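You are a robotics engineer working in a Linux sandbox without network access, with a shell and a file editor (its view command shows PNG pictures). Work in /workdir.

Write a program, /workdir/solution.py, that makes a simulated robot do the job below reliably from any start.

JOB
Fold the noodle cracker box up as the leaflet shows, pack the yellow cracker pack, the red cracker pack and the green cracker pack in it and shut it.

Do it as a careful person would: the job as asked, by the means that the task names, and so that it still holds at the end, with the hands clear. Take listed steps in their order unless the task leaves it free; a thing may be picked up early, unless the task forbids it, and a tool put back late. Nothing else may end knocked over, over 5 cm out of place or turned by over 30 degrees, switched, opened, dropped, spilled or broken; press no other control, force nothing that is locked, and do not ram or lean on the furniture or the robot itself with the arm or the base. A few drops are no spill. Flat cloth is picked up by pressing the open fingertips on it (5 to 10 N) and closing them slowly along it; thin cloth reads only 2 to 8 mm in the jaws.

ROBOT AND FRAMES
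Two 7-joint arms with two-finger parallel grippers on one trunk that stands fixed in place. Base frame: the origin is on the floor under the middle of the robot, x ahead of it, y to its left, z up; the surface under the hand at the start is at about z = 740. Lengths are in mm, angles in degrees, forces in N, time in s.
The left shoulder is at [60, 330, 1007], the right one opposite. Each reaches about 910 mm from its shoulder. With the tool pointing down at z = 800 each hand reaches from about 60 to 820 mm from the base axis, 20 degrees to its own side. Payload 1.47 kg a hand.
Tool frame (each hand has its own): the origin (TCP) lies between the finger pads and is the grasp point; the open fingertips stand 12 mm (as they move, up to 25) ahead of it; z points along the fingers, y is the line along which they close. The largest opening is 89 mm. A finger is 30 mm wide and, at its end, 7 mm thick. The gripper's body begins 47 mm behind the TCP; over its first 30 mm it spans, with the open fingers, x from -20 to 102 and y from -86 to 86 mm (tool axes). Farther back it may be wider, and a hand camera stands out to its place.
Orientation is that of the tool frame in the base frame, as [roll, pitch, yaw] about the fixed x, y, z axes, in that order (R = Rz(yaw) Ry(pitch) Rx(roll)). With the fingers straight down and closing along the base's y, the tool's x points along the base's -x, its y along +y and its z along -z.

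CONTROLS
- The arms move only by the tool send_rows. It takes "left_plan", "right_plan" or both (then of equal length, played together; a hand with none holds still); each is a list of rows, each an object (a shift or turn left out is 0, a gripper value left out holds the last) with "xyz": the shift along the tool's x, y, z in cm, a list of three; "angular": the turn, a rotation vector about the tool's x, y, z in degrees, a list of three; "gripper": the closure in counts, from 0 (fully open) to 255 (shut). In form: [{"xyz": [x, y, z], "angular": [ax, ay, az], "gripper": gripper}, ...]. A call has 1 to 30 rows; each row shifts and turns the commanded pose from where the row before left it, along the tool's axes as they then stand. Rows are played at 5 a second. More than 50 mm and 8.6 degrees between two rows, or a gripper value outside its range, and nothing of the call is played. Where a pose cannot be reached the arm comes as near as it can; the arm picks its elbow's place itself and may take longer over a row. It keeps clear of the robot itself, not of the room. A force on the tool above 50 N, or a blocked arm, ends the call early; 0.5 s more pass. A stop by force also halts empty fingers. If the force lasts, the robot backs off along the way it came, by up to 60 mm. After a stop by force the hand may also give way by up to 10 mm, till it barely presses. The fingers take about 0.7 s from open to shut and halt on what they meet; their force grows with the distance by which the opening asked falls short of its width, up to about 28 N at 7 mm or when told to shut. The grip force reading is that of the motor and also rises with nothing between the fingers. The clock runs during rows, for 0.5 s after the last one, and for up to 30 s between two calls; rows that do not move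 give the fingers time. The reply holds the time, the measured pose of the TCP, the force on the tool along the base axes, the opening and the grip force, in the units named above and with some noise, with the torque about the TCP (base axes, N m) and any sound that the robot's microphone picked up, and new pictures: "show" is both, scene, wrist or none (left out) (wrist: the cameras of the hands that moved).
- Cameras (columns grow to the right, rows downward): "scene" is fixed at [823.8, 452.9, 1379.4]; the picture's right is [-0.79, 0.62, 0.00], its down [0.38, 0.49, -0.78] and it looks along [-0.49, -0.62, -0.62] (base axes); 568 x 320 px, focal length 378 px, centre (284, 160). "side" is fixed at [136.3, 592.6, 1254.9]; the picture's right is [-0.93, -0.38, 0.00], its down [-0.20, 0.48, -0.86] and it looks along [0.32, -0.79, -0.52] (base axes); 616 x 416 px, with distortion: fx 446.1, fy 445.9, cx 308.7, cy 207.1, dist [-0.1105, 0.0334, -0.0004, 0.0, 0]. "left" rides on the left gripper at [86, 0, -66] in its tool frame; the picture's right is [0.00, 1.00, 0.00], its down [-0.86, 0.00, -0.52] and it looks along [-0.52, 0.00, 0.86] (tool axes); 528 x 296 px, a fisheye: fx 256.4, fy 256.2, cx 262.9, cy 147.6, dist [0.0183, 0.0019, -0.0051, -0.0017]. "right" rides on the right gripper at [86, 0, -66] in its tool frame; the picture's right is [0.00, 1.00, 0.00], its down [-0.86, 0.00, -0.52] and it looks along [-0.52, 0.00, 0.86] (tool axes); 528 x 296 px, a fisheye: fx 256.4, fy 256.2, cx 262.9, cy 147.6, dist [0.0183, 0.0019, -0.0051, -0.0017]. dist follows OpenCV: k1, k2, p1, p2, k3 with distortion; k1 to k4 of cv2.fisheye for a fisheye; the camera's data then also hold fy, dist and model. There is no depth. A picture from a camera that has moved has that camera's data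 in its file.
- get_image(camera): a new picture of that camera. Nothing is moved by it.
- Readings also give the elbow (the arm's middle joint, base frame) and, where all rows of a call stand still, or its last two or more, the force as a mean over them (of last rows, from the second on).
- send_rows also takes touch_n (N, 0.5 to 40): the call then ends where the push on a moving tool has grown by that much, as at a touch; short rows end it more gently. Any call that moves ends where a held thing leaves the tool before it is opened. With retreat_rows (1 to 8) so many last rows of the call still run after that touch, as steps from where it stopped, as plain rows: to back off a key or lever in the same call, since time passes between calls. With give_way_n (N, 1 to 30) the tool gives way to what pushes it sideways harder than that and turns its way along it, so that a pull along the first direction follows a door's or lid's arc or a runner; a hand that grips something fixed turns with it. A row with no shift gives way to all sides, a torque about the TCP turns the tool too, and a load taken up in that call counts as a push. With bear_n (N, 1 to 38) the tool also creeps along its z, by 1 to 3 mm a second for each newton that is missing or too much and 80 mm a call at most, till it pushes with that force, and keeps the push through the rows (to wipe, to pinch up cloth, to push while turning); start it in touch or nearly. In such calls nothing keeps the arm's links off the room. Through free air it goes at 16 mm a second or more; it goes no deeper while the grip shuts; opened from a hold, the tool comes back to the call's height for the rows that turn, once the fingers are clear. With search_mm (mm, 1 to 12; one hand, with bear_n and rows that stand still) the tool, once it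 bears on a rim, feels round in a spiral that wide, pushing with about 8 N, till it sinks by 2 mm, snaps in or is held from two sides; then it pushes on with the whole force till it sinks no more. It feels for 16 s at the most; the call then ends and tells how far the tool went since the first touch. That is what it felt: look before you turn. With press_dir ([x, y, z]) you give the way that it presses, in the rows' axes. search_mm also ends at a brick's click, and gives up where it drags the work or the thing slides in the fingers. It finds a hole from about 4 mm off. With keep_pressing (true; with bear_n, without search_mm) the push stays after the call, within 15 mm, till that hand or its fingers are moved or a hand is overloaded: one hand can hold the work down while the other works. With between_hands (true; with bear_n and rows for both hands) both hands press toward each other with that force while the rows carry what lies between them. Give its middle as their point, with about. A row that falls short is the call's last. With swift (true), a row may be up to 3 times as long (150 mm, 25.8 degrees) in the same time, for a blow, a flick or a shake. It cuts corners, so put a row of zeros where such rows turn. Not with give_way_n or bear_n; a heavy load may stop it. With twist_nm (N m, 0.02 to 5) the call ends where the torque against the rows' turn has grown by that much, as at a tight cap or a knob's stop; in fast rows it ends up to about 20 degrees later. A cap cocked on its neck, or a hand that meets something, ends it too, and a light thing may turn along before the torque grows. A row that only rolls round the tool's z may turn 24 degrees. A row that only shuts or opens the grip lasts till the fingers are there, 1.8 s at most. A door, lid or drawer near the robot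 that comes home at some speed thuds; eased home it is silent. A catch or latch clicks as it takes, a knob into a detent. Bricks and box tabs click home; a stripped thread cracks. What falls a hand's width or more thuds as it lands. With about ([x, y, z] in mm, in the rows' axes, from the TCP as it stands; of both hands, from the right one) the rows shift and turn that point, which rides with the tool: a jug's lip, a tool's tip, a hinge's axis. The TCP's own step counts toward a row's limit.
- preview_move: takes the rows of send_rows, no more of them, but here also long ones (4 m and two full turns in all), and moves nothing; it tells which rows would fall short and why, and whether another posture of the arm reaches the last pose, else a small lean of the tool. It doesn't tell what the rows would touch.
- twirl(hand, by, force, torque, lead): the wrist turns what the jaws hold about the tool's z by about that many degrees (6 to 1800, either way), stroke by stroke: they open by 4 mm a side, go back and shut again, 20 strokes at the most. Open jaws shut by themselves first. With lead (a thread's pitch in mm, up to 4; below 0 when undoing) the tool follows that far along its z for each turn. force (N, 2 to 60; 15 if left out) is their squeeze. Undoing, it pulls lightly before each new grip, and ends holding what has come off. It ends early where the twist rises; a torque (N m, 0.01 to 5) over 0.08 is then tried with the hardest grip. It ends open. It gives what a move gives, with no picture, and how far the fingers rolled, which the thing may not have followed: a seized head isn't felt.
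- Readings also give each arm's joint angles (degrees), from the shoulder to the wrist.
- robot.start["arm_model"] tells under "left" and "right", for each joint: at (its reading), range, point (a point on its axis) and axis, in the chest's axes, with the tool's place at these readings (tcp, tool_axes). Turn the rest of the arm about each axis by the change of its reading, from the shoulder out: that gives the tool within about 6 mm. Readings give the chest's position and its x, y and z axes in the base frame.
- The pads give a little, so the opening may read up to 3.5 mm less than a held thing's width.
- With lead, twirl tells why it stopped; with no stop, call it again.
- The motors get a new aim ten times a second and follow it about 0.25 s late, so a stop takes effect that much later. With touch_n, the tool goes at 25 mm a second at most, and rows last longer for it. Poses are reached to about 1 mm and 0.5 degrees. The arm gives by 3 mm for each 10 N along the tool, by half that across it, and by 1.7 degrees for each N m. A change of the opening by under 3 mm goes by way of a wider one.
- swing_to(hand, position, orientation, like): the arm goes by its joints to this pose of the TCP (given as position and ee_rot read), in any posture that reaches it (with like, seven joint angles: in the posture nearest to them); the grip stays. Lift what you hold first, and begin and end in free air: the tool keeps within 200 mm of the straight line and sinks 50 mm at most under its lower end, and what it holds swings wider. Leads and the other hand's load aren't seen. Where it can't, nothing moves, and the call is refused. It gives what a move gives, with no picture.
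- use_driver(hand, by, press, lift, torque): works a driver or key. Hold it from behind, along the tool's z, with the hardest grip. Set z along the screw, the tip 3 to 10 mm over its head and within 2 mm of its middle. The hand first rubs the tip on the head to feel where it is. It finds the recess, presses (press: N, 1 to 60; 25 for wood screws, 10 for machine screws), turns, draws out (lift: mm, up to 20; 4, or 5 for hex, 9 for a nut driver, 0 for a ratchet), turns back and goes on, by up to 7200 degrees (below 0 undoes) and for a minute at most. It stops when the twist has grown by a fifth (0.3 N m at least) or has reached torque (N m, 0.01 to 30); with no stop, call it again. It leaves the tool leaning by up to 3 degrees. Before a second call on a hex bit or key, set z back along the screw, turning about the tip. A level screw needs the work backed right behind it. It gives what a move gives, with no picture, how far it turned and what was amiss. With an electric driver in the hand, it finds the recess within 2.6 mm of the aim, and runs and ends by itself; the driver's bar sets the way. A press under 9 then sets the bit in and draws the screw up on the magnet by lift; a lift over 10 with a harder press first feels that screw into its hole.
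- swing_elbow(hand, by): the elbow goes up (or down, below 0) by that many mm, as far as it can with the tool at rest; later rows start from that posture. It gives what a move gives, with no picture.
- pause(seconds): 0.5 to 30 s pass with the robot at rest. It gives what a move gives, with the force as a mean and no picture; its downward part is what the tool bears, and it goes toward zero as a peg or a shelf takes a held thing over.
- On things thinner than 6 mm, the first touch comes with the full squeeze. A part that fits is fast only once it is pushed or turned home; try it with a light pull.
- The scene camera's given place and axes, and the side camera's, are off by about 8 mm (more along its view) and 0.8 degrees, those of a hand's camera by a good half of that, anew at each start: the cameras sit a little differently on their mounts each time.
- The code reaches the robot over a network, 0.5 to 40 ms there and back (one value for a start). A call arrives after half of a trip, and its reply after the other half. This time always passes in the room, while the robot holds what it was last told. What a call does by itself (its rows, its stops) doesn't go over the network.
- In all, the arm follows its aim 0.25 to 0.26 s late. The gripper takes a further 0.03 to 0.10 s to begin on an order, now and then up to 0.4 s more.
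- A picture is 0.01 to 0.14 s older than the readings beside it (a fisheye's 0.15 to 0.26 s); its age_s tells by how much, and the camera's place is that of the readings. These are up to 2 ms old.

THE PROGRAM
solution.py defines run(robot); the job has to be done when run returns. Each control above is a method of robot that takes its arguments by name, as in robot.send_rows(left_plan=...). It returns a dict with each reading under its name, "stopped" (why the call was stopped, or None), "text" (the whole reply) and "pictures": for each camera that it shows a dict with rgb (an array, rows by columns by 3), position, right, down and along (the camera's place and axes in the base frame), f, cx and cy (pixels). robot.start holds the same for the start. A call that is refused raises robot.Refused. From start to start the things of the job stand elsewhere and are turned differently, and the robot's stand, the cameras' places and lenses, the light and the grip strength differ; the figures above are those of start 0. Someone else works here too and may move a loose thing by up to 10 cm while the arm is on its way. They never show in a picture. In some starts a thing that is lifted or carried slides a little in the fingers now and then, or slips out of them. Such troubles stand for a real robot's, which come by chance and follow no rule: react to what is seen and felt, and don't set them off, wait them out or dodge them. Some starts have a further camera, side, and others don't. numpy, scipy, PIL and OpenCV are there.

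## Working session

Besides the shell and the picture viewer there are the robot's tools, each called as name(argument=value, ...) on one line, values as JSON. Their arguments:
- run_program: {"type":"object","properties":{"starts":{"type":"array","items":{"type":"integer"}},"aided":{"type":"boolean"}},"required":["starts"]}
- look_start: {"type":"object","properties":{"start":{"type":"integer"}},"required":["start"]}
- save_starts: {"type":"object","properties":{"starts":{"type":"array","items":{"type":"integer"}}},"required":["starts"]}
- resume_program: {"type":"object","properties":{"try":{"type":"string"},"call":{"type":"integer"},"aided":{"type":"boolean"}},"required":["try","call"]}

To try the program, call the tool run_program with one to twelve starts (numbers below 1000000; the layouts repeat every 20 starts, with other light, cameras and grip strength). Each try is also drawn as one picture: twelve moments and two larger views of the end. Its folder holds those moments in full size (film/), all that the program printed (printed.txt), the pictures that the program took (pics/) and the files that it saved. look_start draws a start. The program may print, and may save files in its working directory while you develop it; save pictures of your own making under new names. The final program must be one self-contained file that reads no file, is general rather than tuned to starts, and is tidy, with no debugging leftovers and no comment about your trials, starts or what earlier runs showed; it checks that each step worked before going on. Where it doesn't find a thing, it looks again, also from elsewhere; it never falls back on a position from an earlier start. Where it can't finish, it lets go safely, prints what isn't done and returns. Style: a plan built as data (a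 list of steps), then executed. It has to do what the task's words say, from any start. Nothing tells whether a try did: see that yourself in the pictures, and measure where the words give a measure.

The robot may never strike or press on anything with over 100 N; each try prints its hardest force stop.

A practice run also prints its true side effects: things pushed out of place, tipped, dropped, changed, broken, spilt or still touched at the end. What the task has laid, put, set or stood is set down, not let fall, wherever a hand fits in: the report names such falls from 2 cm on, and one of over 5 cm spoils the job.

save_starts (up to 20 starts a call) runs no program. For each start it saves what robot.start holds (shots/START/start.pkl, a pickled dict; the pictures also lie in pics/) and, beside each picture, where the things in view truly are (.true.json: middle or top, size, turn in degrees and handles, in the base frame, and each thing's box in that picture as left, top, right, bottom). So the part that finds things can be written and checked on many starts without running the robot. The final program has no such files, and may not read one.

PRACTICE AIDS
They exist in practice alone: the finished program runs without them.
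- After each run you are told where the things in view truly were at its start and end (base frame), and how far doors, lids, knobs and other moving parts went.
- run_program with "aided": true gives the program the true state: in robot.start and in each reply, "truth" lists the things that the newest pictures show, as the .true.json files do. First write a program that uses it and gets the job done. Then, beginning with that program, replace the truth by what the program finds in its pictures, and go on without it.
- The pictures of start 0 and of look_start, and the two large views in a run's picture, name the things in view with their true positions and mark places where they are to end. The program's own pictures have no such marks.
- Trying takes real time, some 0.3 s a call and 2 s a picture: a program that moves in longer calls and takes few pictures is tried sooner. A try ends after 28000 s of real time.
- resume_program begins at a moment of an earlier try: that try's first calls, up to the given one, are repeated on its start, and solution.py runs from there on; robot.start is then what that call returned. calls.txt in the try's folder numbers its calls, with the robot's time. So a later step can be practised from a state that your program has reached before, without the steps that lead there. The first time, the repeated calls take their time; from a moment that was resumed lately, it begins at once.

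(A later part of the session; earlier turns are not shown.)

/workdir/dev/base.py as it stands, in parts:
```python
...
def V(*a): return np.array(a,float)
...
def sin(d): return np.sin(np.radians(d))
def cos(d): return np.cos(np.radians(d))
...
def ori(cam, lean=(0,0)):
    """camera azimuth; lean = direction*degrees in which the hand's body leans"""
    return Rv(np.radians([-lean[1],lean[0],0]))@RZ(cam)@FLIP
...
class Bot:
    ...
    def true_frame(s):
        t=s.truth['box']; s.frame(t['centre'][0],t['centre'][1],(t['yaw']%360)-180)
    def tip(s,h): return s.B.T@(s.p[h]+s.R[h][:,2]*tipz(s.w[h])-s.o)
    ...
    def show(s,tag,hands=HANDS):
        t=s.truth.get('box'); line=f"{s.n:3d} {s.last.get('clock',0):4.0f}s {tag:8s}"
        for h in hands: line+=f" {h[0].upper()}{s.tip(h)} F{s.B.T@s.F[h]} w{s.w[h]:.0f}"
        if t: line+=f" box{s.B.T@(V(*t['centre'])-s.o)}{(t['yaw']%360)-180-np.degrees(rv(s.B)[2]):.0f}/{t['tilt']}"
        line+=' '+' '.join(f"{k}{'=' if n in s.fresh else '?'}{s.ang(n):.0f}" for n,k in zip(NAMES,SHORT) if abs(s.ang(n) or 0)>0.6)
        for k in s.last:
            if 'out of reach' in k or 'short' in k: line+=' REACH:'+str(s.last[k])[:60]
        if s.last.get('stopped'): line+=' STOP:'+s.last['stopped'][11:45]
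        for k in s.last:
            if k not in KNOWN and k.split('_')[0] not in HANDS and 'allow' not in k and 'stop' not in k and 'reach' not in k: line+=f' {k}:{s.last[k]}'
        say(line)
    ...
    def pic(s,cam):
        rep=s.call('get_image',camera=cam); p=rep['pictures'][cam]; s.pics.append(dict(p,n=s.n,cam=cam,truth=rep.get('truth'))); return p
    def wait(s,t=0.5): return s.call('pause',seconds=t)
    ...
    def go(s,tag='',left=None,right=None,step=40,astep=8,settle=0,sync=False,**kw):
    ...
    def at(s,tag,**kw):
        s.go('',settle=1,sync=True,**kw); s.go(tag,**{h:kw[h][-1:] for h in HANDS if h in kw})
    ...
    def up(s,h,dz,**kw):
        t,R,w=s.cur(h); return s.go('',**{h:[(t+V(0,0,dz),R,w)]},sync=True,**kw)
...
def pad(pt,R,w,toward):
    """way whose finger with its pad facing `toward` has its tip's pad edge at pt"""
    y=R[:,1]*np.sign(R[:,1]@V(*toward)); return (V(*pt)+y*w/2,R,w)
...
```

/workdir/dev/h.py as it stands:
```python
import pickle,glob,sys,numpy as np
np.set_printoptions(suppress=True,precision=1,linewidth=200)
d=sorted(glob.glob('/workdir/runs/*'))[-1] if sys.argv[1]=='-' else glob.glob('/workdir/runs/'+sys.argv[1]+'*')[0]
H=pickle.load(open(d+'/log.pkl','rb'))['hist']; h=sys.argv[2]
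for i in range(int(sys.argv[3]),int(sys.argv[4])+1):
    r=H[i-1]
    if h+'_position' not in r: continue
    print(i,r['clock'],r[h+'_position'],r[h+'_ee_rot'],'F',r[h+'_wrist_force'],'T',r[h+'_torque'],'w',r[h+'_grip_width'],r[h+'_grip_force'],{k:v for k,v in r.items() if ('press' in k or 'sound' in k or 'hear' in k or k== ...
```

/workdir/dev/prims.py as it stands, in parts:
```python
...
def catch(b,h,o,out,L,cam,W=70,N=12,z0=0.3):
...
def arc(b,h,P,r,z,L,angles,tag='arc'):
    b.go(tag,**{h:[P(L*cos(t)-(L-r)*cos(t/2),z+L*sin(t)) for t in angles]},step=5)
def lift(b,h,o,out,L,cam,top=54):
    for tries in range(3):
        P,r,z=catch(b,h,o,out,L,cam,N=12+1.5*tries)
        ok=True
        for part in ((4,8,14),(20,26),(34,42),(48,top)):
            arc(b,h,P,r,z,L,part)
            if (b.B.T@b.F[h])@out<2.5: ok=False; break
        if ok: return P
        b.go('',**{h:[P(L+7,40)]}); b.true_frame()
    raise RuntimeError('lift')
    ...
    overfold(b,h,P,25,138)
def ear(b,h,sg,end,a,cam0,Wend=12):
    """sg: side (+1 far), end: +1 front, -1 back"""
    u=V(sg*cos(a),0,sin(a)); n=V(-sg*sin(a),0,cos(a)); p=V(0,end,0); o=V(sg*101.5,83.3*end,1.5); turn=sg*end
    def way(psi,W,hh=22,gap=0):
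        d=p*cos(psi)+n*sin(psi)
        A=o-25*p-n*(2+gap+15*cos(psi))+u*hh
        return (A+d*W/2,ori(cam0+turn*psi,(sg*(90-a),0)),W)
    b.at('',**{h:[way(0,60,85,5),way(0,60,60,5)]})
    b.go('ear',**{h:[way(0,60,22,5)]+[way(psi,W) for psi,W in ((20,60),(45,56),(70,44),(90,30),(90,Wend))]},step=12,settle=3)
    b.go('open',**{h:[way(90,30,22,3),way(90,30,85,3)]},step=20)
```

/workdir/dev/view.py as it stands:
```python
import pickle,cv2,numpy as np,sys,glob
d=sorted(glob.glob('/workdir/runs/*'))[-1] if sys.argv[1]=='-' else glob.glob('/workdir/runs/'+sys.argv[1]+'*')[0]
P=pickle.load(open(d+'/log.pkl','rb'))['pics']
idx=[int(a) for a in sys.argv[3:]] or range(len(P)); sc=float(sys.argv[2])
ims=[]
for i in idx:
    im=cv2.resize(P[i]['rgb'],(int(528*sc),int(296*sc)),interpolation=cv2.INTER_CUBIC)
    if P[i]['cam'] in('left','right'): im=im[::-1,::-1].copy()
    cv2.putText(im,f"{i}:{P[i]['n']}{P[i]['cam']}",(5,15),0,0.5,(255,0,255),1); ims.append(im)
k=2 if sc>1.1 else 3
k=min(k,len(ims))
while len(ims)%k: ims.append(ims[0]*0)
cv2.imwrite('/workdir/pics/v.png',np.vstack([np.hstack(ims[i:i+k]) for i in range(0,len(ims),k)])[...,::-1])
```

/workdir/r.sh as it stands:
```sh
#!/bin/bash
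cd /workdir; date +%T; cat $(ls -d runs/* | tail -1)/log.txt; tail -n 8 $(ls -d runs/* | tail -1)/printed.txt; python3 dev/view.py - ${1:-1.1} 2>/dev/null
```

resume_program(try="016_start1", call=14, aided=true)

```text
start 1: the program ran to its end; ended at 147 s after 82 calls; force stops 0; side effects: gift box is still touched; picture: runs/018_start1/film.png
truly, at the start (base frame, mm): noodle cracker box middle [388.0, -211.0, 741.0], turned -177.0 degrees; yellow cracker pack middle [407.0, 53.0, 750.0], turned 23.0 degrees; noodle cracker box inside top [388.0, -213.0, 743.0], turned -177.0 degrees; red cracker pack middle [385.0, 191.0, 750.0], turned -15.0 degrees; green cracker pack middle [566.0, 61.0, 750.0], turned -132.0 degrees; bamboo slat middle [405.0, 292.0, 756.0], turned 0.0 degrees; dowel cap middle [550.0, 330.0, 749.0], turned 90.0 degrees; bamboo slat middle [405.0, 346.0, 756.0], turned 0.0 degrees; dowel cap middle [605.0, 330.0, 749.0], turned 90.0 degrees; dowel cap middle [550.0, 385.0, 749.0], turned 90.0 degrees; bamboo slat middle [405.0, 400.0, 756.0], turned 0.0 degrees; dowel cap middle [605.0, 385.0, 749.0], turned 90.0 degrees; bamboo slat middle [405.0, 454.0, 756.0], turned 0.0 degrees; noodle cracker box front wall middle [382.0, -101.0, 741.0], turned to -0.0 degrees (shut 90.0, open 0.0); noodle cracker box left side middle [513.0, -205.0, 741.0], turned to 0.0 degrees (shut 90.0, open 0.0); noodle cracker box wall top middle [380.0, -73.0, 741.0], turned to -0.0 degrees (shut 90.0, open 0.0)
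truly, at the end (base frame, mm): noodle cracker box middle [393.0, -227.0, 741.0], turned -173.0 degrees; yellow cracker pack middle [407.0, 53.0, 750.0], turned 23.0 degrees; noodle cracker box inside top [393.0, -228.0, 743.0], turned -173.0 degrees; red cracker pack middle [385.0, 191.0, 750.0], turned -15.0 degrees; green cracker pack middle [566.0, 61.0, 750.0], turned -132.0 degrees; noodle cracker box back wall middle [406.0, -337.0, 742.0], turned to 0.3 degrees (shut 90.0, open 0.0); noodle cracker box left back ear middle [514.0, -323.0, 764.0], turned to 0.2 degrees (shut 90.0, open 0.0); noodle cracker box left side middle [501.0, -214.0, 764.0], turned to 71.5 degrees (shut 90.0, open 0.0); noodle cracker box right back ear middle [296.0, -349.0, 763.0], turned to 0.0 degrees (shut 90.0, open 0.0); noodle cracker box right side middle [283.0, -239.0, 764.0], turned to 67.0 degrees (shut 90.0, open 0.0); noodle cracker box lid middle [418.0, -441.0, 742.0], turned to -0.3 degrees (shut 90.0, open 0.0); noodle cracker box left front ear middle [464.0, -135.0, 774.0], turned to 90.9 degrees (shut 90.0, open 0.0); noodle cracker box front wall middle [380.0, -117.0, 742.0], turned to 0.2 degrees (shut 90.0, open 0.0); noodle cracker box right front ear middle [300.0, -153.0, 775.0], turned to 88.7 degrees (shut 90.0, open 0.0); noodle cracker box left lid wing middle [533.0, -431.0, 742.0], turned to 0.0 degrees (shut 90.0, open 0.0); noodle cracker box wall top middle [377.0, -89.0, 742.0], turned to -0.0 degrees (shut 90.0, open 0.0)
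truly, parts that move: noodle cracker box front wall turns from 90 (shut) to 0 (open) degrees: -0 at the start, -0 to 0.2 on the way, 0.2 at the end; noodle cracker box left side turns from 90 (shut) to 0 (open) degrees: 0 at the start, 0 to 129.8 on the way, 71.5 at the end; noodle cracker box wall top turns from 90 (shut) to 0 (open) degrees: -0 at the start, -0 to -0 on the way, -0 at the end; noodle cracker box inner wall turns from 90 (shut) to 0 (open) degrees: -0 at the start, -0 to -0 on the way, -0 at the end; noodle cracker box back wall turns from 90 (shut) to 0 (open) degrees: 0 at the start, 0 to 0.3 on the way, 0.3 at the end; noodle cracker box right back ear turns from 90 (shut) to 0 (open) degrees: 0.1 at the start, 0 to 0.1 on the way, 0 at the end; noodle cracker box right side turns from 90 (shut) to 0 (open) degrees: 0.1 at the start, 0.1 to 131.1 on the way, 67 at the end; noodle cracker box lid turns from 90 (shut) to 0 (open) degrees: -0 at the start, -0.3 to -0 on the way, -0.3 at the end
```

```bash
/workdir/r.sh
```

```text
06:54:11
  4   29s hold     L[55.9 42.8  2.5] F[-3.3  5.1 23.9] w0 box[-0.1 -1.   1. ]0/0 
  8   34s low      R[-118.9    9.7    1.9] F[ 0.2 -0.4  0.4] w70 box[-0.1 -1.   1. ]0/0 
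  9   35s push     R[-113.2    9.3    2.3] F[-4.9  0.1 -0.8] w71 box[ 0.9 -1.1  1. ]0/0 
 10   36s push     R[-111.1    7.9    2.2] F[-7.4 -1.   0.5] w72 box[ 1.9 -2.1  1. ]0/0 
 11   36s push     R[-109.4    7.4    2.4] F[-8.5 -1.6 -0.2] w72 box[ 3.9 -2.3  1. ]0/0 RS=1
 12   37s push     R[-108.6    7.3    2. ] F[-10.1  -1.4   1.2] w72 box[ 4.8 -2.3  1. ]0/0 
 13   38s arc      R[-107.2    7.3   14. ] F[-8.3 -1.6 -2.6] w71 box[ 4.8 -2.3  1. ]0/0 RS=14
 14   40s arc      R[-98.4   9.4  26. ] F[ 0.2  0.4 -1.1] w70 box[ 4.8 -2.3  1. ]0/0 RS=5
 19   44s low      R[-119.3   10.3    2.9] F[ 0.7 -0.9 -0.3] w70 box[0. 0. 1.]0/0 RS=5
 20   45s push     R[-113.4    9.9    1.9] F[-4.6 -0.2 -0.2] w71 box[0. 0. 1.]0/0 RS=5
 21   46s push     R[-112.3    8.7    2. ] F[-9.4  0.7  0.3] w72 box[ 1.  -0.1  1. ]0/0 RS=5
 22   47s push     R[-111.6    7.9    2.4] F[-11.7   0.1   0.4] w72 box[ 0.9 -1.1  1. ]1/0 RS=6
 23   48s arc      R[-109.5    7.8   13.6] F[-9.  -2.3 -1. ] w72 box[ 1.9 -1.1  1. ]1/0 RS=20
 24   50s arc      R[-105.1    7.5   23. ] F[-7.8 -1.3 -0.5] w72 box[ 1.9 -1.1  1. ]1/0 RS=32
 25   51s arc      R[-96.6   8.1  34.3] F[-6.9 -2.5 -0.9] w71 box[ 1.9 -1.1  1. ]1/0 RS=49
 26   52s arc      R[-88.7   8.7  41.3] F[-3.7 -1.4 -2.2] w70 box[ 1.9 -1.1  1. ]1/0 RS=62
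 27   53s back     R[-120.1    9.5   28.1] F[-0.5 -0.3  0.4] w70 box[ 1.9 -1.1  1. ]1/0 RS=27
 29   60s over     R[-40.8   9.1  32.1] F[-10.3   0.4   5.7] w70 box[ 1.9 -1.1  1. ]1/0 RS=131
 30   62s off      R[-96.9   9.8  78.1] F[-1.  -0.   0.1] w70 box[ 1.9 -1.1  1. ]1/0 RS=74
 35   71s hold     R[-54.7 -50.6   2.4] F[-4.3 -1.7 24.2] w0 box[0. 0. 1.]0/0 RS=74
 39   76s low      L[120.1   9.9   2.3] F[ 0.1 -0.3  3.1] w70 box[0. 0. 1.]0/0 RS=74
 40   77s push     L[113.7  10.    1.9] F[ 4.1 -2.2  1.9] w71 box[0. 0. 1.]0/0 RS=74
 41   79s push     L[111.5  11.5   2.2] F[ 8.2 -0.2  0.8] w74 box[0.1 1.  1. ]0/0 RS=74
 42   79s push     L[112.2  12.2   2. ] F[ 8.6 -0.6  0.6] w72 box[-0.9  1.1  1. ]0/0 RS=74
 43   80s push     L[111.8  12.6   1.9] F[10.3 -0.4  0.4] w72 box[-0.8  2.1  1. ]1/0 RS=74
 44   81s arc      L[110.1  14.4  10.6] F[12.   0.1 -0.9] w72 box[-1.8  2.2  1. ]1/0 RS=74 LS=11
 45   83s arc      L[106.8  14.5  19.9] F[10.4  2.8 -1. ] w72 box[-1.8  2.2  1. ]1/0 RS=74 LS=22
 46   84s arc      L[98.8 13.7 33.3] F[8.2 3.3 1.8] w72 box[-1.8  2.2  1. ]1/0 RS=74 LS=40
 47   86s arc      L[85.3  9.4 39.3] F[-0.4  0.9  0. ] w70 box[-1.8  2.2  1. ]1/0 RS=74 LS=17
 52   92s low      L[120.2  10.    2.3] F[ 0.1 -1.1  1.6] w70 box[0. 0. 1.]-0/0 RS=74 LS=17
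 53   93s push     L[112.   11.    2.4] F[2.2 1.4 2.4] w70 box[0. 0. 1.]-0/0 RS=74 LS=17
 54   94s push     L[111.3  10.9   2. ] F[ 5.2 -0.9  1.5] w72 box[0. 0. 1.]-0/0 RS=74 LS=17
 55   95s push     L[110.   11.5   2.9] F[ 9.2 -2.9  2. ] w72 box[0. 0. 1.]-0/0 RS=74 LS=18
 56   96s push     L[109.3  11.9   4. ] F[11.2 -1.6  3.2] w72 box[0.1 1.  1. ]-0/0 RS=74 LS=20
 57   96s push     L[109.   12.1   4. ] F[11.3 -1.   3.9] w72 box[0.1 1.  1. ]-0/0 RS=74 LS=20
 58   98s arc      L[104.3  12.5  13.9] F[10.  -0.9  2.9] w72 box[-0.9  1.1  1. ]1/0 RS=74 LS=33
 59   99s arc      L[98.7 12.5 21.9] F[ 7.3 -0.4  0.6] w72 box[-0.9  1.1  1. ]1/0 RS=74 LS=44
 60  100s arc      L[89.7 12.5 30.2] F[ 4.1 -0.1 -0.3] w71 box[-0.9  1.1  1. ]1/0 RS=74 LS=59
 61  101s arc      L[80.7 12.6 35.5] F[ 3.9 -0.5 -2.5] w71 box[-0.9  1.1  1. ]1/0 RS=74 LS=72
 62  102s back     L[120.5  11.6  26.5] F[-0.1 -0.2  1. ] w70 box[-0.9  1.1  1. ]1/0 RS=74 LS=33
 64  110s over     L[42.4 11.8 31.7] F[3.9 1.4 1.4] w71 box[-0.9  1.1  1. ]1/0 RS=74 LS=130
 65  111s off      L[97.5 10.1 77.1] F[0.4 0.1 0.2] w70 box[-0.9  1.1  1. ]1/0 RS=74 LS=73
 70  120s hold     R[ 15.5 -58.6   5.2] F[-4.2  1.9 24.3] w0 box[0. 0. 1.]-0/0 RS=74 LS=73
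 73  128s ear      L[103.7  58.5  23.4] F[ 1.2 -0.5  0.2] w11 box[ 1.  -0.1  1. ]-0/0 RS=74 LS=76 LFE=169
 74  129s open     L[115.5  59.   87.5] F[-0.2  0.5  0.7] w30 box[ 1.  -0.1  1. ]-0/0 RS=74 LS=72 LFE=91
 78  141s ear      L[-102.6   57.6   23.3] F[ 0.1 -0.5  0.1] w12 box[ 0.9 -1.1  1. ]-0/0 RS=73 LS=72 RFE=168 LFE=91
 79  143s open     L[-115.4   57.8   85. ] F[-0.5  0.7 -0.1] w30 box[ 0.9 -1.1  1. ]-0/0 RS=67 LS=72 RFE=89 LFE=91
 82  147s ears     L[ -0.4 149.7 199.2] F[-0.1  0.8  0.1] w70 R[ 16.5 -59.1   5.1] F[-2.6  1.9 24.2] w0 box[ 0.9 -1.1  1. ]-0/0 RS=67 LS=72 RFE=89 LFE=91
```

```bash
cd /workdir
python3 - <<'EOF'
s=open('dev/prims.py').read()
old=s[s.index("def lift("):s.index("def ear(")]
new='''def lift(b,h,o,out,L,cam):
    for tries in range(3):
        P,r,z=catch(b,h,o,out,L,cam,N=12+tries)
        arc(b,h,P,r,z,L,(4,8,14,20,26),'first')
        b.at('again',**{h:[P(L+4,21),P(L+5,1.0)]},step=10)
        b.go('push',**{h:[P(r+1,z+0.3)]},step=4)
        arc(b,h,P,r+1,z,L,(6,12,20,28,35,42),'second')
        if (b.B.T@b.F[h])@out>2.5: return P
        b.go('',**{h:[P(L+7,40)]}); b.true_frame()
    raise RuntimeError('lift')
def overfold(b,h,P,th,hold=3,d=0):
    b.go('up',**{h:[P(d+18,35),P(d-1.5,35)]},step=8)
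    ways=[]
    for t in list(range(110,int(th)-10,20))+[th]: ways.append(P(d+34*cos(t),3+34*sin(t)))
    b.go('over',**{h:ways},step=8,settle=int(hold*5))
    b.go('off',**{h:[P(d-5,38),P(d+25,40),P(d+30,75)]},step=20)
def side(b,h,sg,cam,y):
    P=lift(b,h,V(sg*101.5,y,0),sg*X,48.3,cam)
    overfold(b,h,P,138)
'''
s=s.replace(old,new)
s+='''
def AB(y,z,lean,W):
    """outer finger's pad tip at (y,z), hand leaning outward"""
    return pad((0,y,z),ori(0,(0,lean)),W,-Y)
def raise_front(b,h):
    def pin(t,W): 
        l=t/3; return (V(0,86.5+55.4*cos(t)-18*sin(l),1.5+55.4*sin(t)+18*cos(l)),ori(0,(0,-l)),W)
    b.at('',**{h:[(V(0,150,75),ori(0),60),(V(0,148,19.5),ori(0),60)]},step=20)
    b.go('pinch',**{h:[pin(0,30),pin(0,0)]},step=4,settle=2)
    b.go('pull',**{h:[pin(t,0) for t in (10,20,30,40,50,60)]},step=8)
    b.go('let go',**{h:[pin(45,0),pin(30,0),pin(30,70)]},step=8,settle=2)
    b.go('behind',**{h:[AB(148,55,3,70),AB(146,17,3,70)]},step=15)
    b.go('up',**{h:[AB(86.5+55.4*cos(t),55.4*sin(t)-9,3,70) for t in (28,36,44,52)]+[AB(105,40,3,70),AB(87,42,3,70)]},step=8)
def roll(b,h):
    b.go('lean',**{h:[AB(87,44,52,72)]},step=8)
    for y,z,l,W in ((87,44,50,46),(87,38,33,37),(87,33,11,25.5),(87,28,0,17),(87,26,0,10)):
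        b.go('roll',**{h:[AB(y,z,l,W)]},step=4,astep=5)
'''
open('dev/prims.py','w').write(s)
EOF
cat > dev/e8.py <<'EOF'
def main(b):
    b.true_frame(); b.both=False
    P=lift(b,'left',V(0,140,0),Y,48,0)
    overfold(b,'left',P,138,1,2)
    b.pic('left'); b.true_frame()
    raise_front(b,'left'); b.pic('left')
    roll(b,'left'); b.pic('left')
    b.go('squeeze',left=[AB(85,26,0,4)],settle=2)
    b.go('down',left=[AB(85,21,0,4)],step=2,settle=2)
    b.go('open',left=[AB(92,24,0,24),AB(92,80,0,24)],step=15,settle=2)
    b.at('',left=[((0,60,150),ori(0),70)]); b.pic('left'); b.show('end')
EOF
sed -i "s/if k not in KNOWN and k.split/if 'sound' in k or 'hear' in k or k not in KNOWN and k.split/" dev/base.py
cat dev/base.py dev/prims.py dev/e8.py > solution.py
```

```text
(no output)
```

resume_program(try="018_start1", call=96, aided=true)

```text
start 1: the program ran to its end; ended at 219 s after 53 calls; force stops 0; side effects: gift box is still touched; picture: runs/019_start1/film.png
truly, at the start (base frame, mm): noodle cracker box middle [388.0, -211.0, 741.0], turned -177.0 degrees; yellow cracker pack middle [407.0, 53.0, 750.0], turned 23.0 degrees; noodle cracker box inside top [388.0, -213.0, 743.0], turned -177.0 degrees; red cracker pack middle [385.0, 191.0, 750.0], turned -15.0 degrees; green cracker pack middle [566.0, 61.0, 750.0], turned -132.0 degrees; bamboo slat middle [405.0, 292.0, 756.0], turned 0.0 degrees; dowel cap middle [550.0, 330.0, 749.0], turned 90.0 degrees; bamboo slat middle [405.0, 346.0, 756.0], turned 0.0 degrees; dowel cap middle [605.0, 330.0, 749.0], turned 90.0 degrees; dowel cap middle [550.0, 385.0, 749.0], turned 90.0 degrees; bamboo slat middle [405.0, 400.0, 756.0], turned 0.0 degrees; dowel cap middle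 [605.0, 385.0, 749.0], turned 90.0 degrees; bamboo slat middle [405.0, 454.0, 756.0], turned 0.0 degrees; noodle cracker box front wall middle [382.0, -101.0, 741.0], turned to -0.0 degrees (shut 90.0, open 0.0); noodle cracker box left side middle [513.0, -205.0, 741.0], turned to 0.0 degrees (shut 90.0, open 0.0); noodle cracker box wall top middle [380.0, -73.0, 741.0], turned to -0.0 degrees (shut 90.0, open 0.0)
truly, at the end (base frame, mm): noodle cracker box middle [395.0, -229.0, 741.0], turned -174.0 degrees; yellow cracker pack middle [407.0, 53.0, 750.0], turned 23.0 degrees; noodle cracker box inside top [396.0, -230.0, 743.0], turned -174.0 degrees; red cracker pack middle [385.0, 191.0, 750.0], turned -15.0 degrees; green cracker pack middle [566.0, 61.0, 750.0], turned -132.0 degrees; noodle cracker box back wall middle [408.0, -339.0, 742.0], turned to 0.3 degrees (shut 90.0, open 0.0); noodle cracker box left back ear middle [515.0, -326.0, 764.0], turned to 0.3 degrees (shut 90.0, open 0.0); noodle cracker box inner wall middle [384.0, -124.0, 806.0], turned to 60.1 degrees (shut 90.0, open 0.0); noodle cracker box left side middle [503.0, -217.0, 765.0], turned to 73.0 degrees (shut 90.0, open 0.0); noodle cracker box right back ear middle [300.0, -350.0, 764.0], turned to 0.0 degrees (shut 90.0, open 0.0); noodle cracker box wall top middle [382.0, -113.0, 783.0], turned to 8.5 degrees (shut 90.0, open 0.0); noodle cracker box right side middle [288.0, -241.0, 765.0], turned to 73.7 degrees (shut 90.0, open 0.0); noodle cracker box front wall middle [384.0, -128.0, 761.0], turned to 53.9 degrees (shut 90.0, open 0.0); noodle cracker box lid middle [420.0, -444.0, 742.0], turned to -0.3 degrees (shut 90.0, open 0.0); noodle cracker box left front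 ear middle [466.0, -137.0, 773.0], turned to 91.0 degrees (shut 90.0, open 0.0); noodle cracker box right front ear middle [306.0, -154.0, 773.0], turned to 88.7 degrees (shut 90.0, open 0.0)
truly, parts that move: noodle cracker box front wall turns from 90 (shut) to 0 (open) degrees: -0 at the start, -0 to 96.1 on the way, 53.9 at the end; noodle cracker box left side turns from 90 (shut) to 0 (open) degrees: 0 at the start, 0 to 129.8 on the way, 73 at the end; noodle cracker box wall top turns from 90 (shut) to 0 (open) degrees: -0 at the start, -0 to 20 on the way, 8.5 at the end; noodle cracker box inner wall turns from 90 (shut) to 0 (open) degrees: -0 at the start, -0 to 114.8 on the way, 60.1 at the end; noodle cracker box back wall turns from 90 (shut) to 0 (open) degrees: 0 at the start, 0 to 1 on the way, 0.3 at the end; noodle cracker box right back ear turns from 90 (shut) to 0 (open) degrees: 0.1 at the start, 0 to 0.1 on the way, 0 at the end; noodle cracker box right side turns from 90 (shut) to 0 (open) degrees: 0.1 at the start, 0.1 to 131.1 on the way, 73.7 at the end; noodle cracker box lid turns from 90 (shut) to 0 (open) degrees: -0 at the start, -0.3 to -0 on the way, -0.3 at the end
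```

```bash
/workdir/r.sh; tail -3 /workdir/runs/018_start1/calls.txt
```

```text
07:02:42
  4  152s low      L[  0.6 158.2   2.4] F[ 0.8 -1.4  1.3] w70 box[0. 0. 1.]-0/0 RS=67 LS=72 RFE=89 LFE=91
  5  154s push     L[  0.6 152.2   2.3] F[0.9 4.4 2.4] w71 box[0. 0. 1.]-0/0 RS=67 LS=72 RFE=89 LFE=91
  6  155s push     L[  0.7 151.7   1.8] F[-0.8  9.6  4.7] w72 box[0. 0. 1.]-0/0 RS=67 LS=72 RFE=89 LFE=91
  7  155s push     L[  0.7 151.3   1.8] F[ 0.2 10.7  2.6] w72 box[0. 0. 1.]-0/0 RS=67 LS=72 RFE=89 LFE=91
    (held-thing stop, going on)
  9  158s first    L[  0.6 145.3  24.6] F[-0.7 11.2  2.5] w72 box[ 0.7 -2.1  1. ]-0/0 RS=67 LS=72 RFE=89 LFE=91 FW=5 WT=9 IW=8
 11  160s again    L[  0.6 158.3   2.7] F[ 0.1 -0.  -0.3] w70 box[ 0.7 -2.1  1. ]-0/0 RS=67 LS=72 RFE=89 LFE=91
 12  162s push     L[  1.3 144.5   5. ] F[0.3 1.9 3. ] w70 box[ 0.7 -2.1  1. ]-0/0 RS=67 LS=72 RFE=89 LFE=91
 13  164s second   L[  0.1 132.3  35.8] F[ 0.1 -0.7  0. ] w70 box[ 0.7 -2.1  1. ]-0/0 RS=67 LS=72 RFE=89 LFE=91
 18  170s low      L[  0.6 158.5   2.4] F[ 2.4 -0.2  1.3] w70 box[0. 0. 1.]-0/0 RS=67 LS=72 RFE=89 LFE=91
 19  171s push     L[ -0.8 152.2   2. ] F[-0.3  4.8  4.7] w71 box[0. 0. 1.]-0/0 RS=67 LS=72 RFE=89 LFE=91
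 20  172s push     L[ -0.8 151.6   1.8] F[-0.  11.3  3.8] w72 box[0. 0. 1.]-0/0 RS=67 LS=72 RFE=89 LFE=91
    (held-thing stop, going on)
 22  174s first    L[  0.2 146.6  23.2] F[-2.1 12.3  1.8] w72 box[ 1.  -0.1  1. ]-1/0 RS=67 LS=72 RFE=89 LFE=91 FW=4 WT=9 IW=9
 24  177s again    L[  0.1 158.1   2.6] F[ 0.2 -0.8  0.6] w70 box[ 1.  -0.1  1. ]-1/0 RS=67 LS=72 RFE=89 LFE=91
 25  178s push     L[ -0.6 151.1   1.8] F[-1.3  8.   1.5] w71 box[ 1.  -0.1  1. ]-1/0 RS=67 LS=72 RFE=89 LFE=91
 26  181s second   L[ -0.2 141.1  34.9] F[-1.1 11.3  2.3] w72 box[ 1.  -0.1  1. ]-1/0 RS=67 LS=72 RFE=89 LFE=91 FW=6 WT=15 IW=14
 27  182s up       L[ -0.  107.7  36.7] F[-0.4  3.   2.6] w70 box[ 0.9 -1.1  1. ]-1/0 RS=67 LS=72 RFE=89 LFE=91 WT=15 IW=74
 28  185s over     L[-0.3 82.5 28.8] F[-0.7  3.2  2.4] w70 box[ 0.9 -1.1  1. ]-1/0 RS=67 LS=72 RFE=89 LFE=91 WT=20 IW=115
 29  186s off      L[ -0.5 136.4  76.6] F[0.1 0.4 0.3] w70 box[ 1.  -0.1  1. ]-1/0 RS=67 LS=72 RFE=89 LFE=91 FW=1 WT=8 IW=60
 33  191s pinch    L[  1.  141.3  20.1] F[-0.4 -0.6  0.9] w3 box[ 1.  -0.1  1. ]-0/0 RS=67 LS=72 RFE=89 LFE=91 WT=11 IW=78
 34  194s pull     L[  1.3 111.   65.2] F[ 1.1  2.6 -1.2] w3 box[ 1.  -0.1  3. ]-0/1 RS=67 LS=69 RFE=89 LFE=91 FW=54 WT=9 IW=47 BW=1
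 35  196s let go   L[  0.6 132.   47.4] F[-0.5  0.3  0. ] w70 box[0. 0. 1.]-0/0 RS=67 LS=69 RFE=89 LFE=91 FW=24 WT=8 IW=59
 36  198s behind   L[  1.3 110.9  19.8] F[-0.5 -0.6  0. ] w70 box[0. 0. 1.]-0/0 RS=67 LS=69 RFE=89 LFE=91 FW=24 WT=8 IW=59
 37  200s up       L[ 2.1 54.2 45.3] F[-0.1  3.3  2.9] w71 box[0. 0. 1.]-0/0 RS=67 LS=69 RFE=98 LFE=97 FW=88 WT=7 IW=56
 39  203s lean     L[ 1.  66.4 73.4] F[-0.2  3.1 -1.7] w73 box[0. 0. 2.]-0/1 RS=67 LS=69 RFE=96 LFE=94 FW=87 WT=7 IW=54 BW=1
 40  204s roll     L[ 0.8 73.3 62.6] F[-0.1  1.7 -0.9] w46 box[0. 0. 2.]-0/0 RS=68 LS=70 RFE=97 LFE=96 FW=89 WT=7 IW=53
 41  206s roll     L[ 0.7 70.3 52.8] F[-0.7 -0.5  4.8] w37 box[0. 0. 1.]-0/0 RS=72 LS=73 RFE=110 LFE=108 FW=94 WT=8 IW=64
 42  208s roll     L[ 1.4 67.1 56.5] F[-3.9  2.7 25.5] w27 box[0. 0. 1.]-0/0 RS=74 LS=75 RFE=115 LFE=113 FW=96 WT=12 IW=65
    (held-thing stop, going on)
 44  210s roll     L[ 2.6 63.2 57.1] F[-1.2 -4.1 39.1] w17 box[0. 0. 1.]-0/0 RS=76 LS=77 RFE=115 LFE=114 FW=95 WT=13 IW=70
    (held-thing stop, going on)
 46  213s roll     L[ 3.2 66.  56.8] F[-1.3 -3.3 38.9] w6 box[0. 0. 1.]-0/0 RS=78 LS=78 RFE=113 LFE=112 FW=94 WT=14 IW=73
 48  214s squeeze  L[ 3.1 69.  56. ] F[-2.  -0.9 40.6] w0 box[0. 0. 1.]-0/0 RS=79 LS=79 RFE=113 LFE=113 FW=94 WT=16 IW=73
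 49  216s down     L[ 3.2 68.8 55.6] F[-3.9  2.1 47.4] w0 box[0. 0. 1.]-0/0 RS=80 LS=80 RFE=114 LFE=114 FW=94 WT=19 IW=71
 50  217s open     L[ 0.1 79.8 78.5] F[0.  0.2 0.6] w24 box[0. 0. 1.]-0/0 RS=74 LS=73 RFE=89 LFE=91 FW=57 WT=8 IW=63
 53  219s end      L[ -0.2  59.7 149.2] F[0.3 0.3 0. ] w70 R[ 16.8 -57.6   5. ] F[-0.4 -2.8 24.4] w0 box[0. 0. 1.]-0/0 RS=74 LS=73 RFE=89 LFE=91 FW=54 WT=8 IW=60
94 146.7 s send_rows
95 147.4 s send_rows
96 147.4 s get_image
```

```bash
cd /workdir && python3 - <<'EOF'
s=open('dev/prims.py').read()
old=s[s.index("def lift("):s.index("def overfold(")]
new='''def lift(b,h,o,out,L,cam):
    for tries in range(4):
        P,r,z=catch(b,h,o,out,L,cam,N=12 if tries!=1 else 10)
        arc(b,h,P,r,z,L,(4,8,14,20,28,35,42)+(() if tries else (50,)),f'arc{tries}')
        if tries and (b.B.T@b.F[h])@out>2.5: return P
        b.go('',**{h:[P(L-6,40),P(L+7,36)]}); b.true_frame()
    raise RuntimeError('lift')
'''
s=s.replace(old,new)
s=s.replace("[AB(105,40,3,70),AB(87,42,3,70)]","[AB(108,37,3,70),AB(90.5,36,3,70)]")
old=s[s.index("def roll("):]
new='''def roll(b,h):
    b.go('lean',**{h:[AB(91.5,36,52,72)]},step=8)
    for y,z,l,W in ((91.5,36,52,50),(91.5,35,36,39.5),(91,33,21,31.4),(90.5,30,7,22.7),(89.5,25.4,0,17.5),(88,24,0,10)):
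        b.go('roll',**{h:[AB(y,z,l,W)]},step=4,astep=5)
        if b.F[h][2]>18: b.pic(h); raise RuntimeError('jam')
'''
s=s.replace(old,new).replace("(90,30),(90,Wend)","(90,Wend)").replace("way(90,30,22,3),way(90,30,85,3)","way(90,Wend+4,22,3),way(90,Wend+4,85,3)")
open('dev/prims.py','w').write(s)
s=open('dev/e8.py').read()
s=s.replace("    P=lift","""    ear(b,'left',1,1,72,0,34)
    b.go('',left=[((-130,90,110),ori(0),60)])
    ear(b,'left',-1,1,72,0,34)
    b.at('',left=[((0,150,120),ori(0),70)]); b.pic('left'); b.show('ears'); b.true_frame()
    P=lift""").replace("overfold(b,'left',P,138,1,2)","overfold(b,'left',P,148,1,2)")
open('dev/e8.py','w').write(s)
EOF
cat dev/base.py dev/prims.py dev/e8.py > solution.py; sed -n 80,86p runs/018_start1/calls.txt
```

```text
80 112.2 s send_rows
81 115.2 s send_rows
82 116.7 s send_rows
83 117.4 s send_rows
84 119.9 s send_rows
85 121.6 s send_rows
86 122.3 s send_rows
```

resume_program(try="018_start1", call=84, aided=true)

```text
start 1: the program ran to its end; ended at 193 s after 47 calls; force stops 0; side effects: gift box is still touched; gift box front is still touched; gift box inner is still touched; picture: runs/020_start1/film.png
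truly, at the start (base frame, mm): noodle cracker box middle [388.0, -211.0, 741.0], turned -177.0 degrees; yellow cracker pack middle [407.0, 53.0, 750.0], turned 23.0 degrees; noodle cracker box inside top [388.0, -213.0, 743.0], turned -177.0 degrees; red cracker pack middle [385.0, 191.0, 750.0], turned -15.0 degrees; green cracker pack middle [566.0, 61.0, 750.0], turned -132.0 degrees; bamboo slat middle [405.0, 292.0, 756.0], turned 0.0 degrees; dowel cap middle [550.0, 330.0, 749.0], turned 90.0 degrees; bamboo slat middle [405.0, 346.0, 756.0], turned 0.0 degrees; dowel cap middle [605.0, 330.0, 749.0], turned 90.0 degrees; dowel cap middle [550.0, 385.0, 749.0], turned 90.0 degrees; bamboo slat middle [405.0, 400.0, 756.0], turned 0.0 degrees; dowel cap middle [605.0, 385.0, 749.0], turned 90.0 degrees; bamboo slat middle [405.0, 454.0, 756.0], turned 0.0 degrees; noodle cracker box front wall middle [382.0, -101.0, 741.0], turned to -0.0 degrees (shut 90.0, open 0.0); noodle cracker box left side middle [513.0, -205.0, 741.0], turned to 0.0 degrees (shut 90.0, open 0.0); noodle cracker box wall top middle [380.0, -73.0, 741.0], turned to -0.0 degrees (shut 90.0, open 0.0)
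truly, at the end (base frame, mm): noodle cracker box middle [395.0, -229.0, 741.0], turned -173.0 degrees; yellow cracker pack middle [407.0, 53.0, 750.0], turned 23.0 degrees; noodle cracker box inside top [395.0, -230.0, 743.0], turned -173.0 degrees; red cracker pack middle [385.0, 191.0, 750.0], turned -15.0 degrees; green cracker pack middle [566.0, 61.0, 750.0], turned -132.0 degrees; noodle cracker box wall top middle [385.0, -148.0, 793.0], turned to 8.6 degrees (shut 90.0, open 0.0); noodle cracker box inner wall middle [388.0, -173.0, 799.0], turned to 67.8 degrees (shut 90.0, open 0.0); noodle cracker box front wall middle [385.0, -145.0, 766.0], turned to 95.9 degrees (shut 90.0, open 0.0); noodle cracker box back wall middle [408.0, -339.0, 741.0], turned to 0.3 degrees (shut 90.0, open 0.0); noodle cracker box right front ear middle [305.0, -167.0, 772.0], turned to 112.4 degrees (shut 90.0, open 0.0); noodle cracker box left front ear middle [468.0, -148.0, 772.0], turned to 112.9 degrees (shut 90.0, open 0.0); noodle cracker box left back ear middle [515.0, -325.0, 764.0], turned to 0.3 degrees (shut 90.0, open 0.0); noodle cracker box left side middle [502.0, -216.0, 765.0], turned to 74.2 degrees (shut 90.0, open 0.0); noodle cracker box right back ear middle [301.0, -351.0, 764.0], turned to 0.0 degrees (shut 90.0, open 0.0); noodle cracker box right side middle [287.0, -242.0, 765.0], turned to 74.3 degrees (shut 90.0, open 0.0); noodle cracker box lid middle [420.0, -443.0, 742.0], turned to -0.3 degrees (shut 90.0, open 0.0)
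truly, parts that move: noodle cracker box front wall turns from 90 (shut) to 0 (open) degrees: -0 at the start, -0.1 to 95.9 on the way, 95.9 at the end; noodle cracker box left side turns from 90 (shut) to 0 (open) degrees: 0 at the start, 0 to 129.8 on the way, 74.2 at the end; noodle cracker box wall top turns from 90 (shut) to 0 (open) degrees: -0 at the start, -0 to 17.9 on the way, 8.6 at the end; noodle cracker box inner wall turns from 90 (shut) to 0 (open) degrees: -0 at the start, -0 to 127.1 on the way, 67.8 at the end; noodle cracker box back wall turns from 90 (shut) to 0 (open) degrees: 0 at the start, 0 to 1.2 on the way, 0.3 at the end; noodle cracker box right back ear turns from 90 (shut) to 0 (open) degrees: 0.1 at the start, 0 to 0.1 on the way, 0 at the end; noodle cracker box right side turns from 90 (shut) to 0 (open) degrees: 0.1 at the start, 0.1 to 131.1 on the way, 74.3 at the end; noodle cracker box lid turns from 90 (shut) to 0 (open) degrees: -0 at the start, -0.3 to -0 on the way, -0.3 at the end
```

```bash
/workdir/r.sh
```

```text
07:09:18
  3  127s ear      L[93.8 57.7 27.2] F[ 0.5 -0.5 -0.6] w34 box[ 1.  -0.1  1. ]-0/0 RS=74 LS=73 LFE=142
  4  128s open     L[115.   58.9  86.5] F[ 0.5 -0.7 -0.3] w38 box[ 1.  -0.1  1. ]-0/0 RS=74 LS=68 LFE=75
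  8  139s ear      L[-93.2  58.7  28.3] F[0.4 0.3 0.2] w35 box[ 1.  -0.1  1. ]-0/0 RS=71 LS=68 RFE=142 LFE=75
  9  140s open     L[-114.1   58.9   87.8] F[-0.2 -0.4 -0.3] w38 box[ 0.9 -1.1  1. ]-0/0 RS=68 LS=68 RFE=74 LFE=75
 12  145s ears     L[  0.1 150.  120.1] F[ 0.4 -0.2 -0.5] w70 R[ 16.3 -59.    5.1] F[-2.9  2.  23.7] w0 box[ 0.9 -1.1  1. ]-0/0 RS=68 LS=68 RFE=74 LFE=75
 16  149s low      L[ -0.  157.3   2.3] F[-0.6 -0.4  0.2] w70 box[0. 0. 1.]-0/0 RS=68 LS=68 RFE=74 LFE=75
 17  150s push     L[ -0.2 151.8   2.2] F[-0.9  3.8  1.9] w72 box[0. 0. 1.]-0/0 RS=68 LS=68 RFE=74 LFE=75
 18  151s push     L[  0.1 151.    2.1] F[-0.6  9.4  2.2] w73 box[0. 0. 1.]-0/0 RS=68 LS=68 RFE=74 LFE=75
 19  152s push     L[  0.3 149.8   1.8] F[-0.8 11.8  2.8] w72 box[ 0.9 -1.1  1. ]-0/0 RS=68 LS=68 RFE=74 LFE=75
    (held-thing stop, going on)
 21  156s arc0     L[ -0.5 127.5  41.6] F[ 0.1  0.5 -0.1] w70 box[ 0.9 -1.1  1. ]-0/0 RS=68 LS=68 RFE=74 LFE=75
 26  161s low      L[  0.2 157.9   2.4] F[0.2 1.2 2.5] w70 box[0. 0. 1.]-0/0 RS=68 LS=68 RFE=74 LFE=75
 27  162s push     L[ -0.1 151.5   2.1] F[-0.3  3.2  2.2] w71 box[0. 0. 1.]-0/0 RS=68 LS=68 RFE=74 LFE=75
 28  163s push     L[  0.3 151.    1.6] F[0.  8.4 2.9] w71 box[0. 0. 1.]-0/0 RS=68 LS=68 RFE=74 LFE=75
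 29  166s arc1     L[  0.4 141.   33.5] F[ 0.2 13.3  4.4] w73 box[-0.1 -1.   1. ]-0/0 RS=68 LS=68 RFE=74 LFE=75 FW=5 WT=15 IW=14
 30  167s up       L[  0.1 106.3  36.3] F[0.8 3.  2. ] w71 box[-0.1 -1.   1. ]-0/0 RS=68 LS=68 RFE=74 LFE=75 WT=14 IW=80
 31  170s over     L[-0.1 78.8 23.5] F[-0.4  3.6  2.5] w71 box[-0.1 -1.   1. ]-0/0 RS=68 LS=68 RFE=75 LFE=75 WT=18 IW=127
 32  172s off      L[ -0.6 136.9  77.2] F[-0.5 -0.4 -0.4] w70 box[-0.1 -1.   1. ]-0/0 RS=68 LS=68 RFE=74 LFE=75 FW=1 WT=8 IW=66
 36  176s pinch    L[ -0.6 141.4  20.4] F[ 0.2 -2.8  0.2] w3 box[0. 0. 1.]-0/0 RS=68 LS=68 RFE=74 LFE=75 FW=1 WT=9 IW=79
 37  179s pull     L[ -0.7 111.3  65.7] F[-0.6  3.1 -1.9] w3 box[0. 0. 3.]-0/1 RS=68 LS=67 RFE=74 LFE=75 FW=54 WT=7 IW=48 BW=1
 38  181s let go   L[  0.1 132.1  46.7] F[-0.1  0.  -0.6] w69 box[ 1.  -0.1  1. ]-0/0 RS=68 LS=67 RFE=74 LFE=75 FW=24 WT=7 IW=60
 39  183s behind   L[ -0.2 112.1  18.6] F[-0.1 -0.8 -0.3] w69 box[ 1.  -0.1  1. ]-0/0 RS=68 LS=67 RFE=74 LFE=75 FW=24 WT=7 IW=60
 40  185s up       L[ 0.3 58.2 38.3] F[-1.3  4.3  2. ] w71 box[ 1.  -0.1  1. ]-0/0 RS=68 LS=67 RFE=90 LFE=91 FW=83 WT=6 IW=60
 42  188s lean     L[-0.5 72.  65. ] F[ 0.1  2.9 -2.1] w73 box[ 1.  -0.1  2. ]-0/0 RS=68 LS=67 RFE=84 LFE=84 FW=77 WT=6 IW=59 BW=1
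 43  189s roll     L[ 0.  77.1 56.2] F[0.2 3.7 1.6] w47 box[ 1.  -0.1  1. ]-0/0 RS=68 LS=67 RFE=91 LFE=92 FW=84 WT=6 IW=60
 44  190s roll     L[-0.1 72.2 54.1] F[-1.6 -1.8  9.5] w40 box[ 1.  -0.1  1. ]-0/0 RS=70 LS=70 RFE=103 LFE=104 FW=90 WT=7 IW=67
    (held-thing stop, going on)
 46  193s roll     L[ 0.6 67.8 53.8] F[-1.7  0.8 20.3] w34 box[ 1.  -0.1  1. ]-0/0 RS=74 LS=74 RFE=112 LFE=113 FW=96 WT=9 IW=68
FAILED jam
```

View /workdir/pics/v.png

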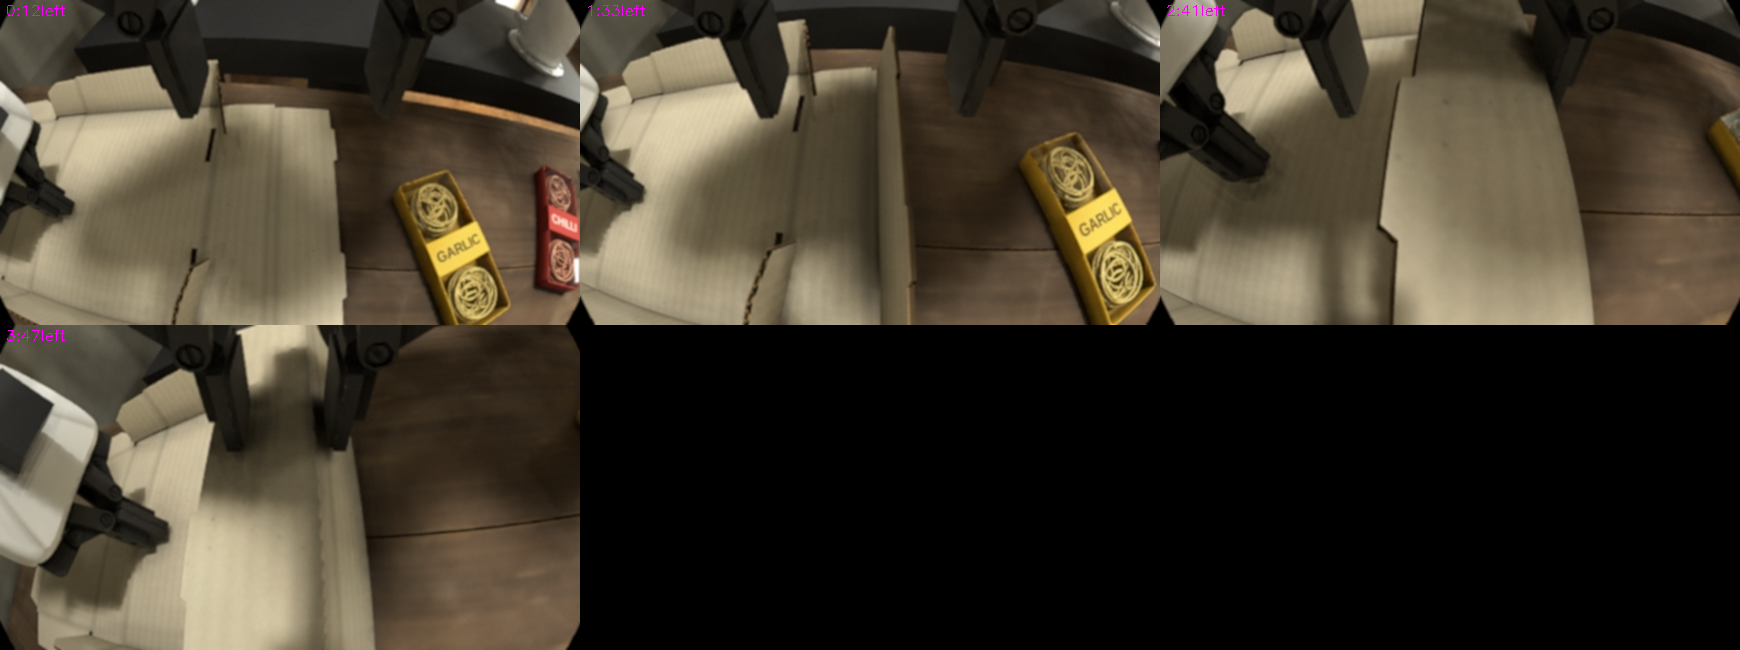

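```bash
cd /workdir
cat >> dev/prims.py <<'EOF'
def crease(b,h,o,out,cam,th,hold=3,r=39):
    """press a standing wall over to th degrees, judged by the fingertip's height"""
    R=ori(cam,3*out[:2]); P=lambda x,z,W:pad(o+out*x+Z*z,R,W,-out)
    T=lambda t,W,dz=0:P(r*cos(t)+1.5*sin(t),1.5+r*sin(t)-1.5*cos(t)+dz,W)
    b.go('',**{h:[P(-1.5,36,70),T(110,50),T(125,34),T(140,30),T(th,30)]},step=6)
    dz=0; want=T(th,30)[0][2]
    for i in range(3):
        e=b.tip(h)[2]-want
        if e<1 or b.F[h][2]>33: break
        dz-=min(e,5); b.go('press',**{h:[T(th,30,dz)]},step=2)
    b.wait(hold); b.show('held',(h,))
    b.go('off',**{h:[T(140,30),T(115,34),P(0,40,50),P(25,42,60),P(30,75,60)]},step=15)
EOF
cat > dev/e9.py <<'EOF'
def main(b):
    b.true_frame()
    for sg,th in ((1,158),(-1,166)):
        o=V(sg*101.5,35,0); out=sg*X; R=ori(90,3*out[:2])
        b.at('',left=[pad(o+out*28+Z*90,R,70,-out)]); b.pic('left')
        b.go('',left=[pad(o+out*28+Z*36,R,70,-out)])
        crease(b,'left',o,out,90,th)
        b.up('left',30)
    b.go('',left=[((130,90,110),ori(0),60)]); b.pic('left'); b.true_frame()
    ear(b,'left',1,1,85,0,30)
    b.go('',left=[((-130,90,110),ori(0),60)])
    ear(b,'left',-1,1,85,0,30)
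    b.at('',left=[((0,150,120),ori(0),70)]); b.pic('left'); b.show('ears'); b.true_frame()
    P=lift(b,'left',V(0,140,0),Y,48,0)
    overfold(b,'left',P,148,1,2)
    b.pic('left'); b.true_frame()
    raise_front(b,'left'); b.pic('left')
    roll(b,'left'); b.pic('left')
    b.go('squeeze',left=[AB(85,24,0,4)],settle=2)
    b.go('down',left=[AB(85,19,0,4)],step=2,settle=2)
    b.go('open',left=[AB(92,24,0,24),AB(92,80,0,24)],step=15,settle=2)
    b.at('',left=[((0,60,150),ori(0),70)]); b.pic('left'); b.show('end')
EOF
cat dev/base.py dev/prims.py dev/e9.py > solution.py
```

```text
(no output)
```

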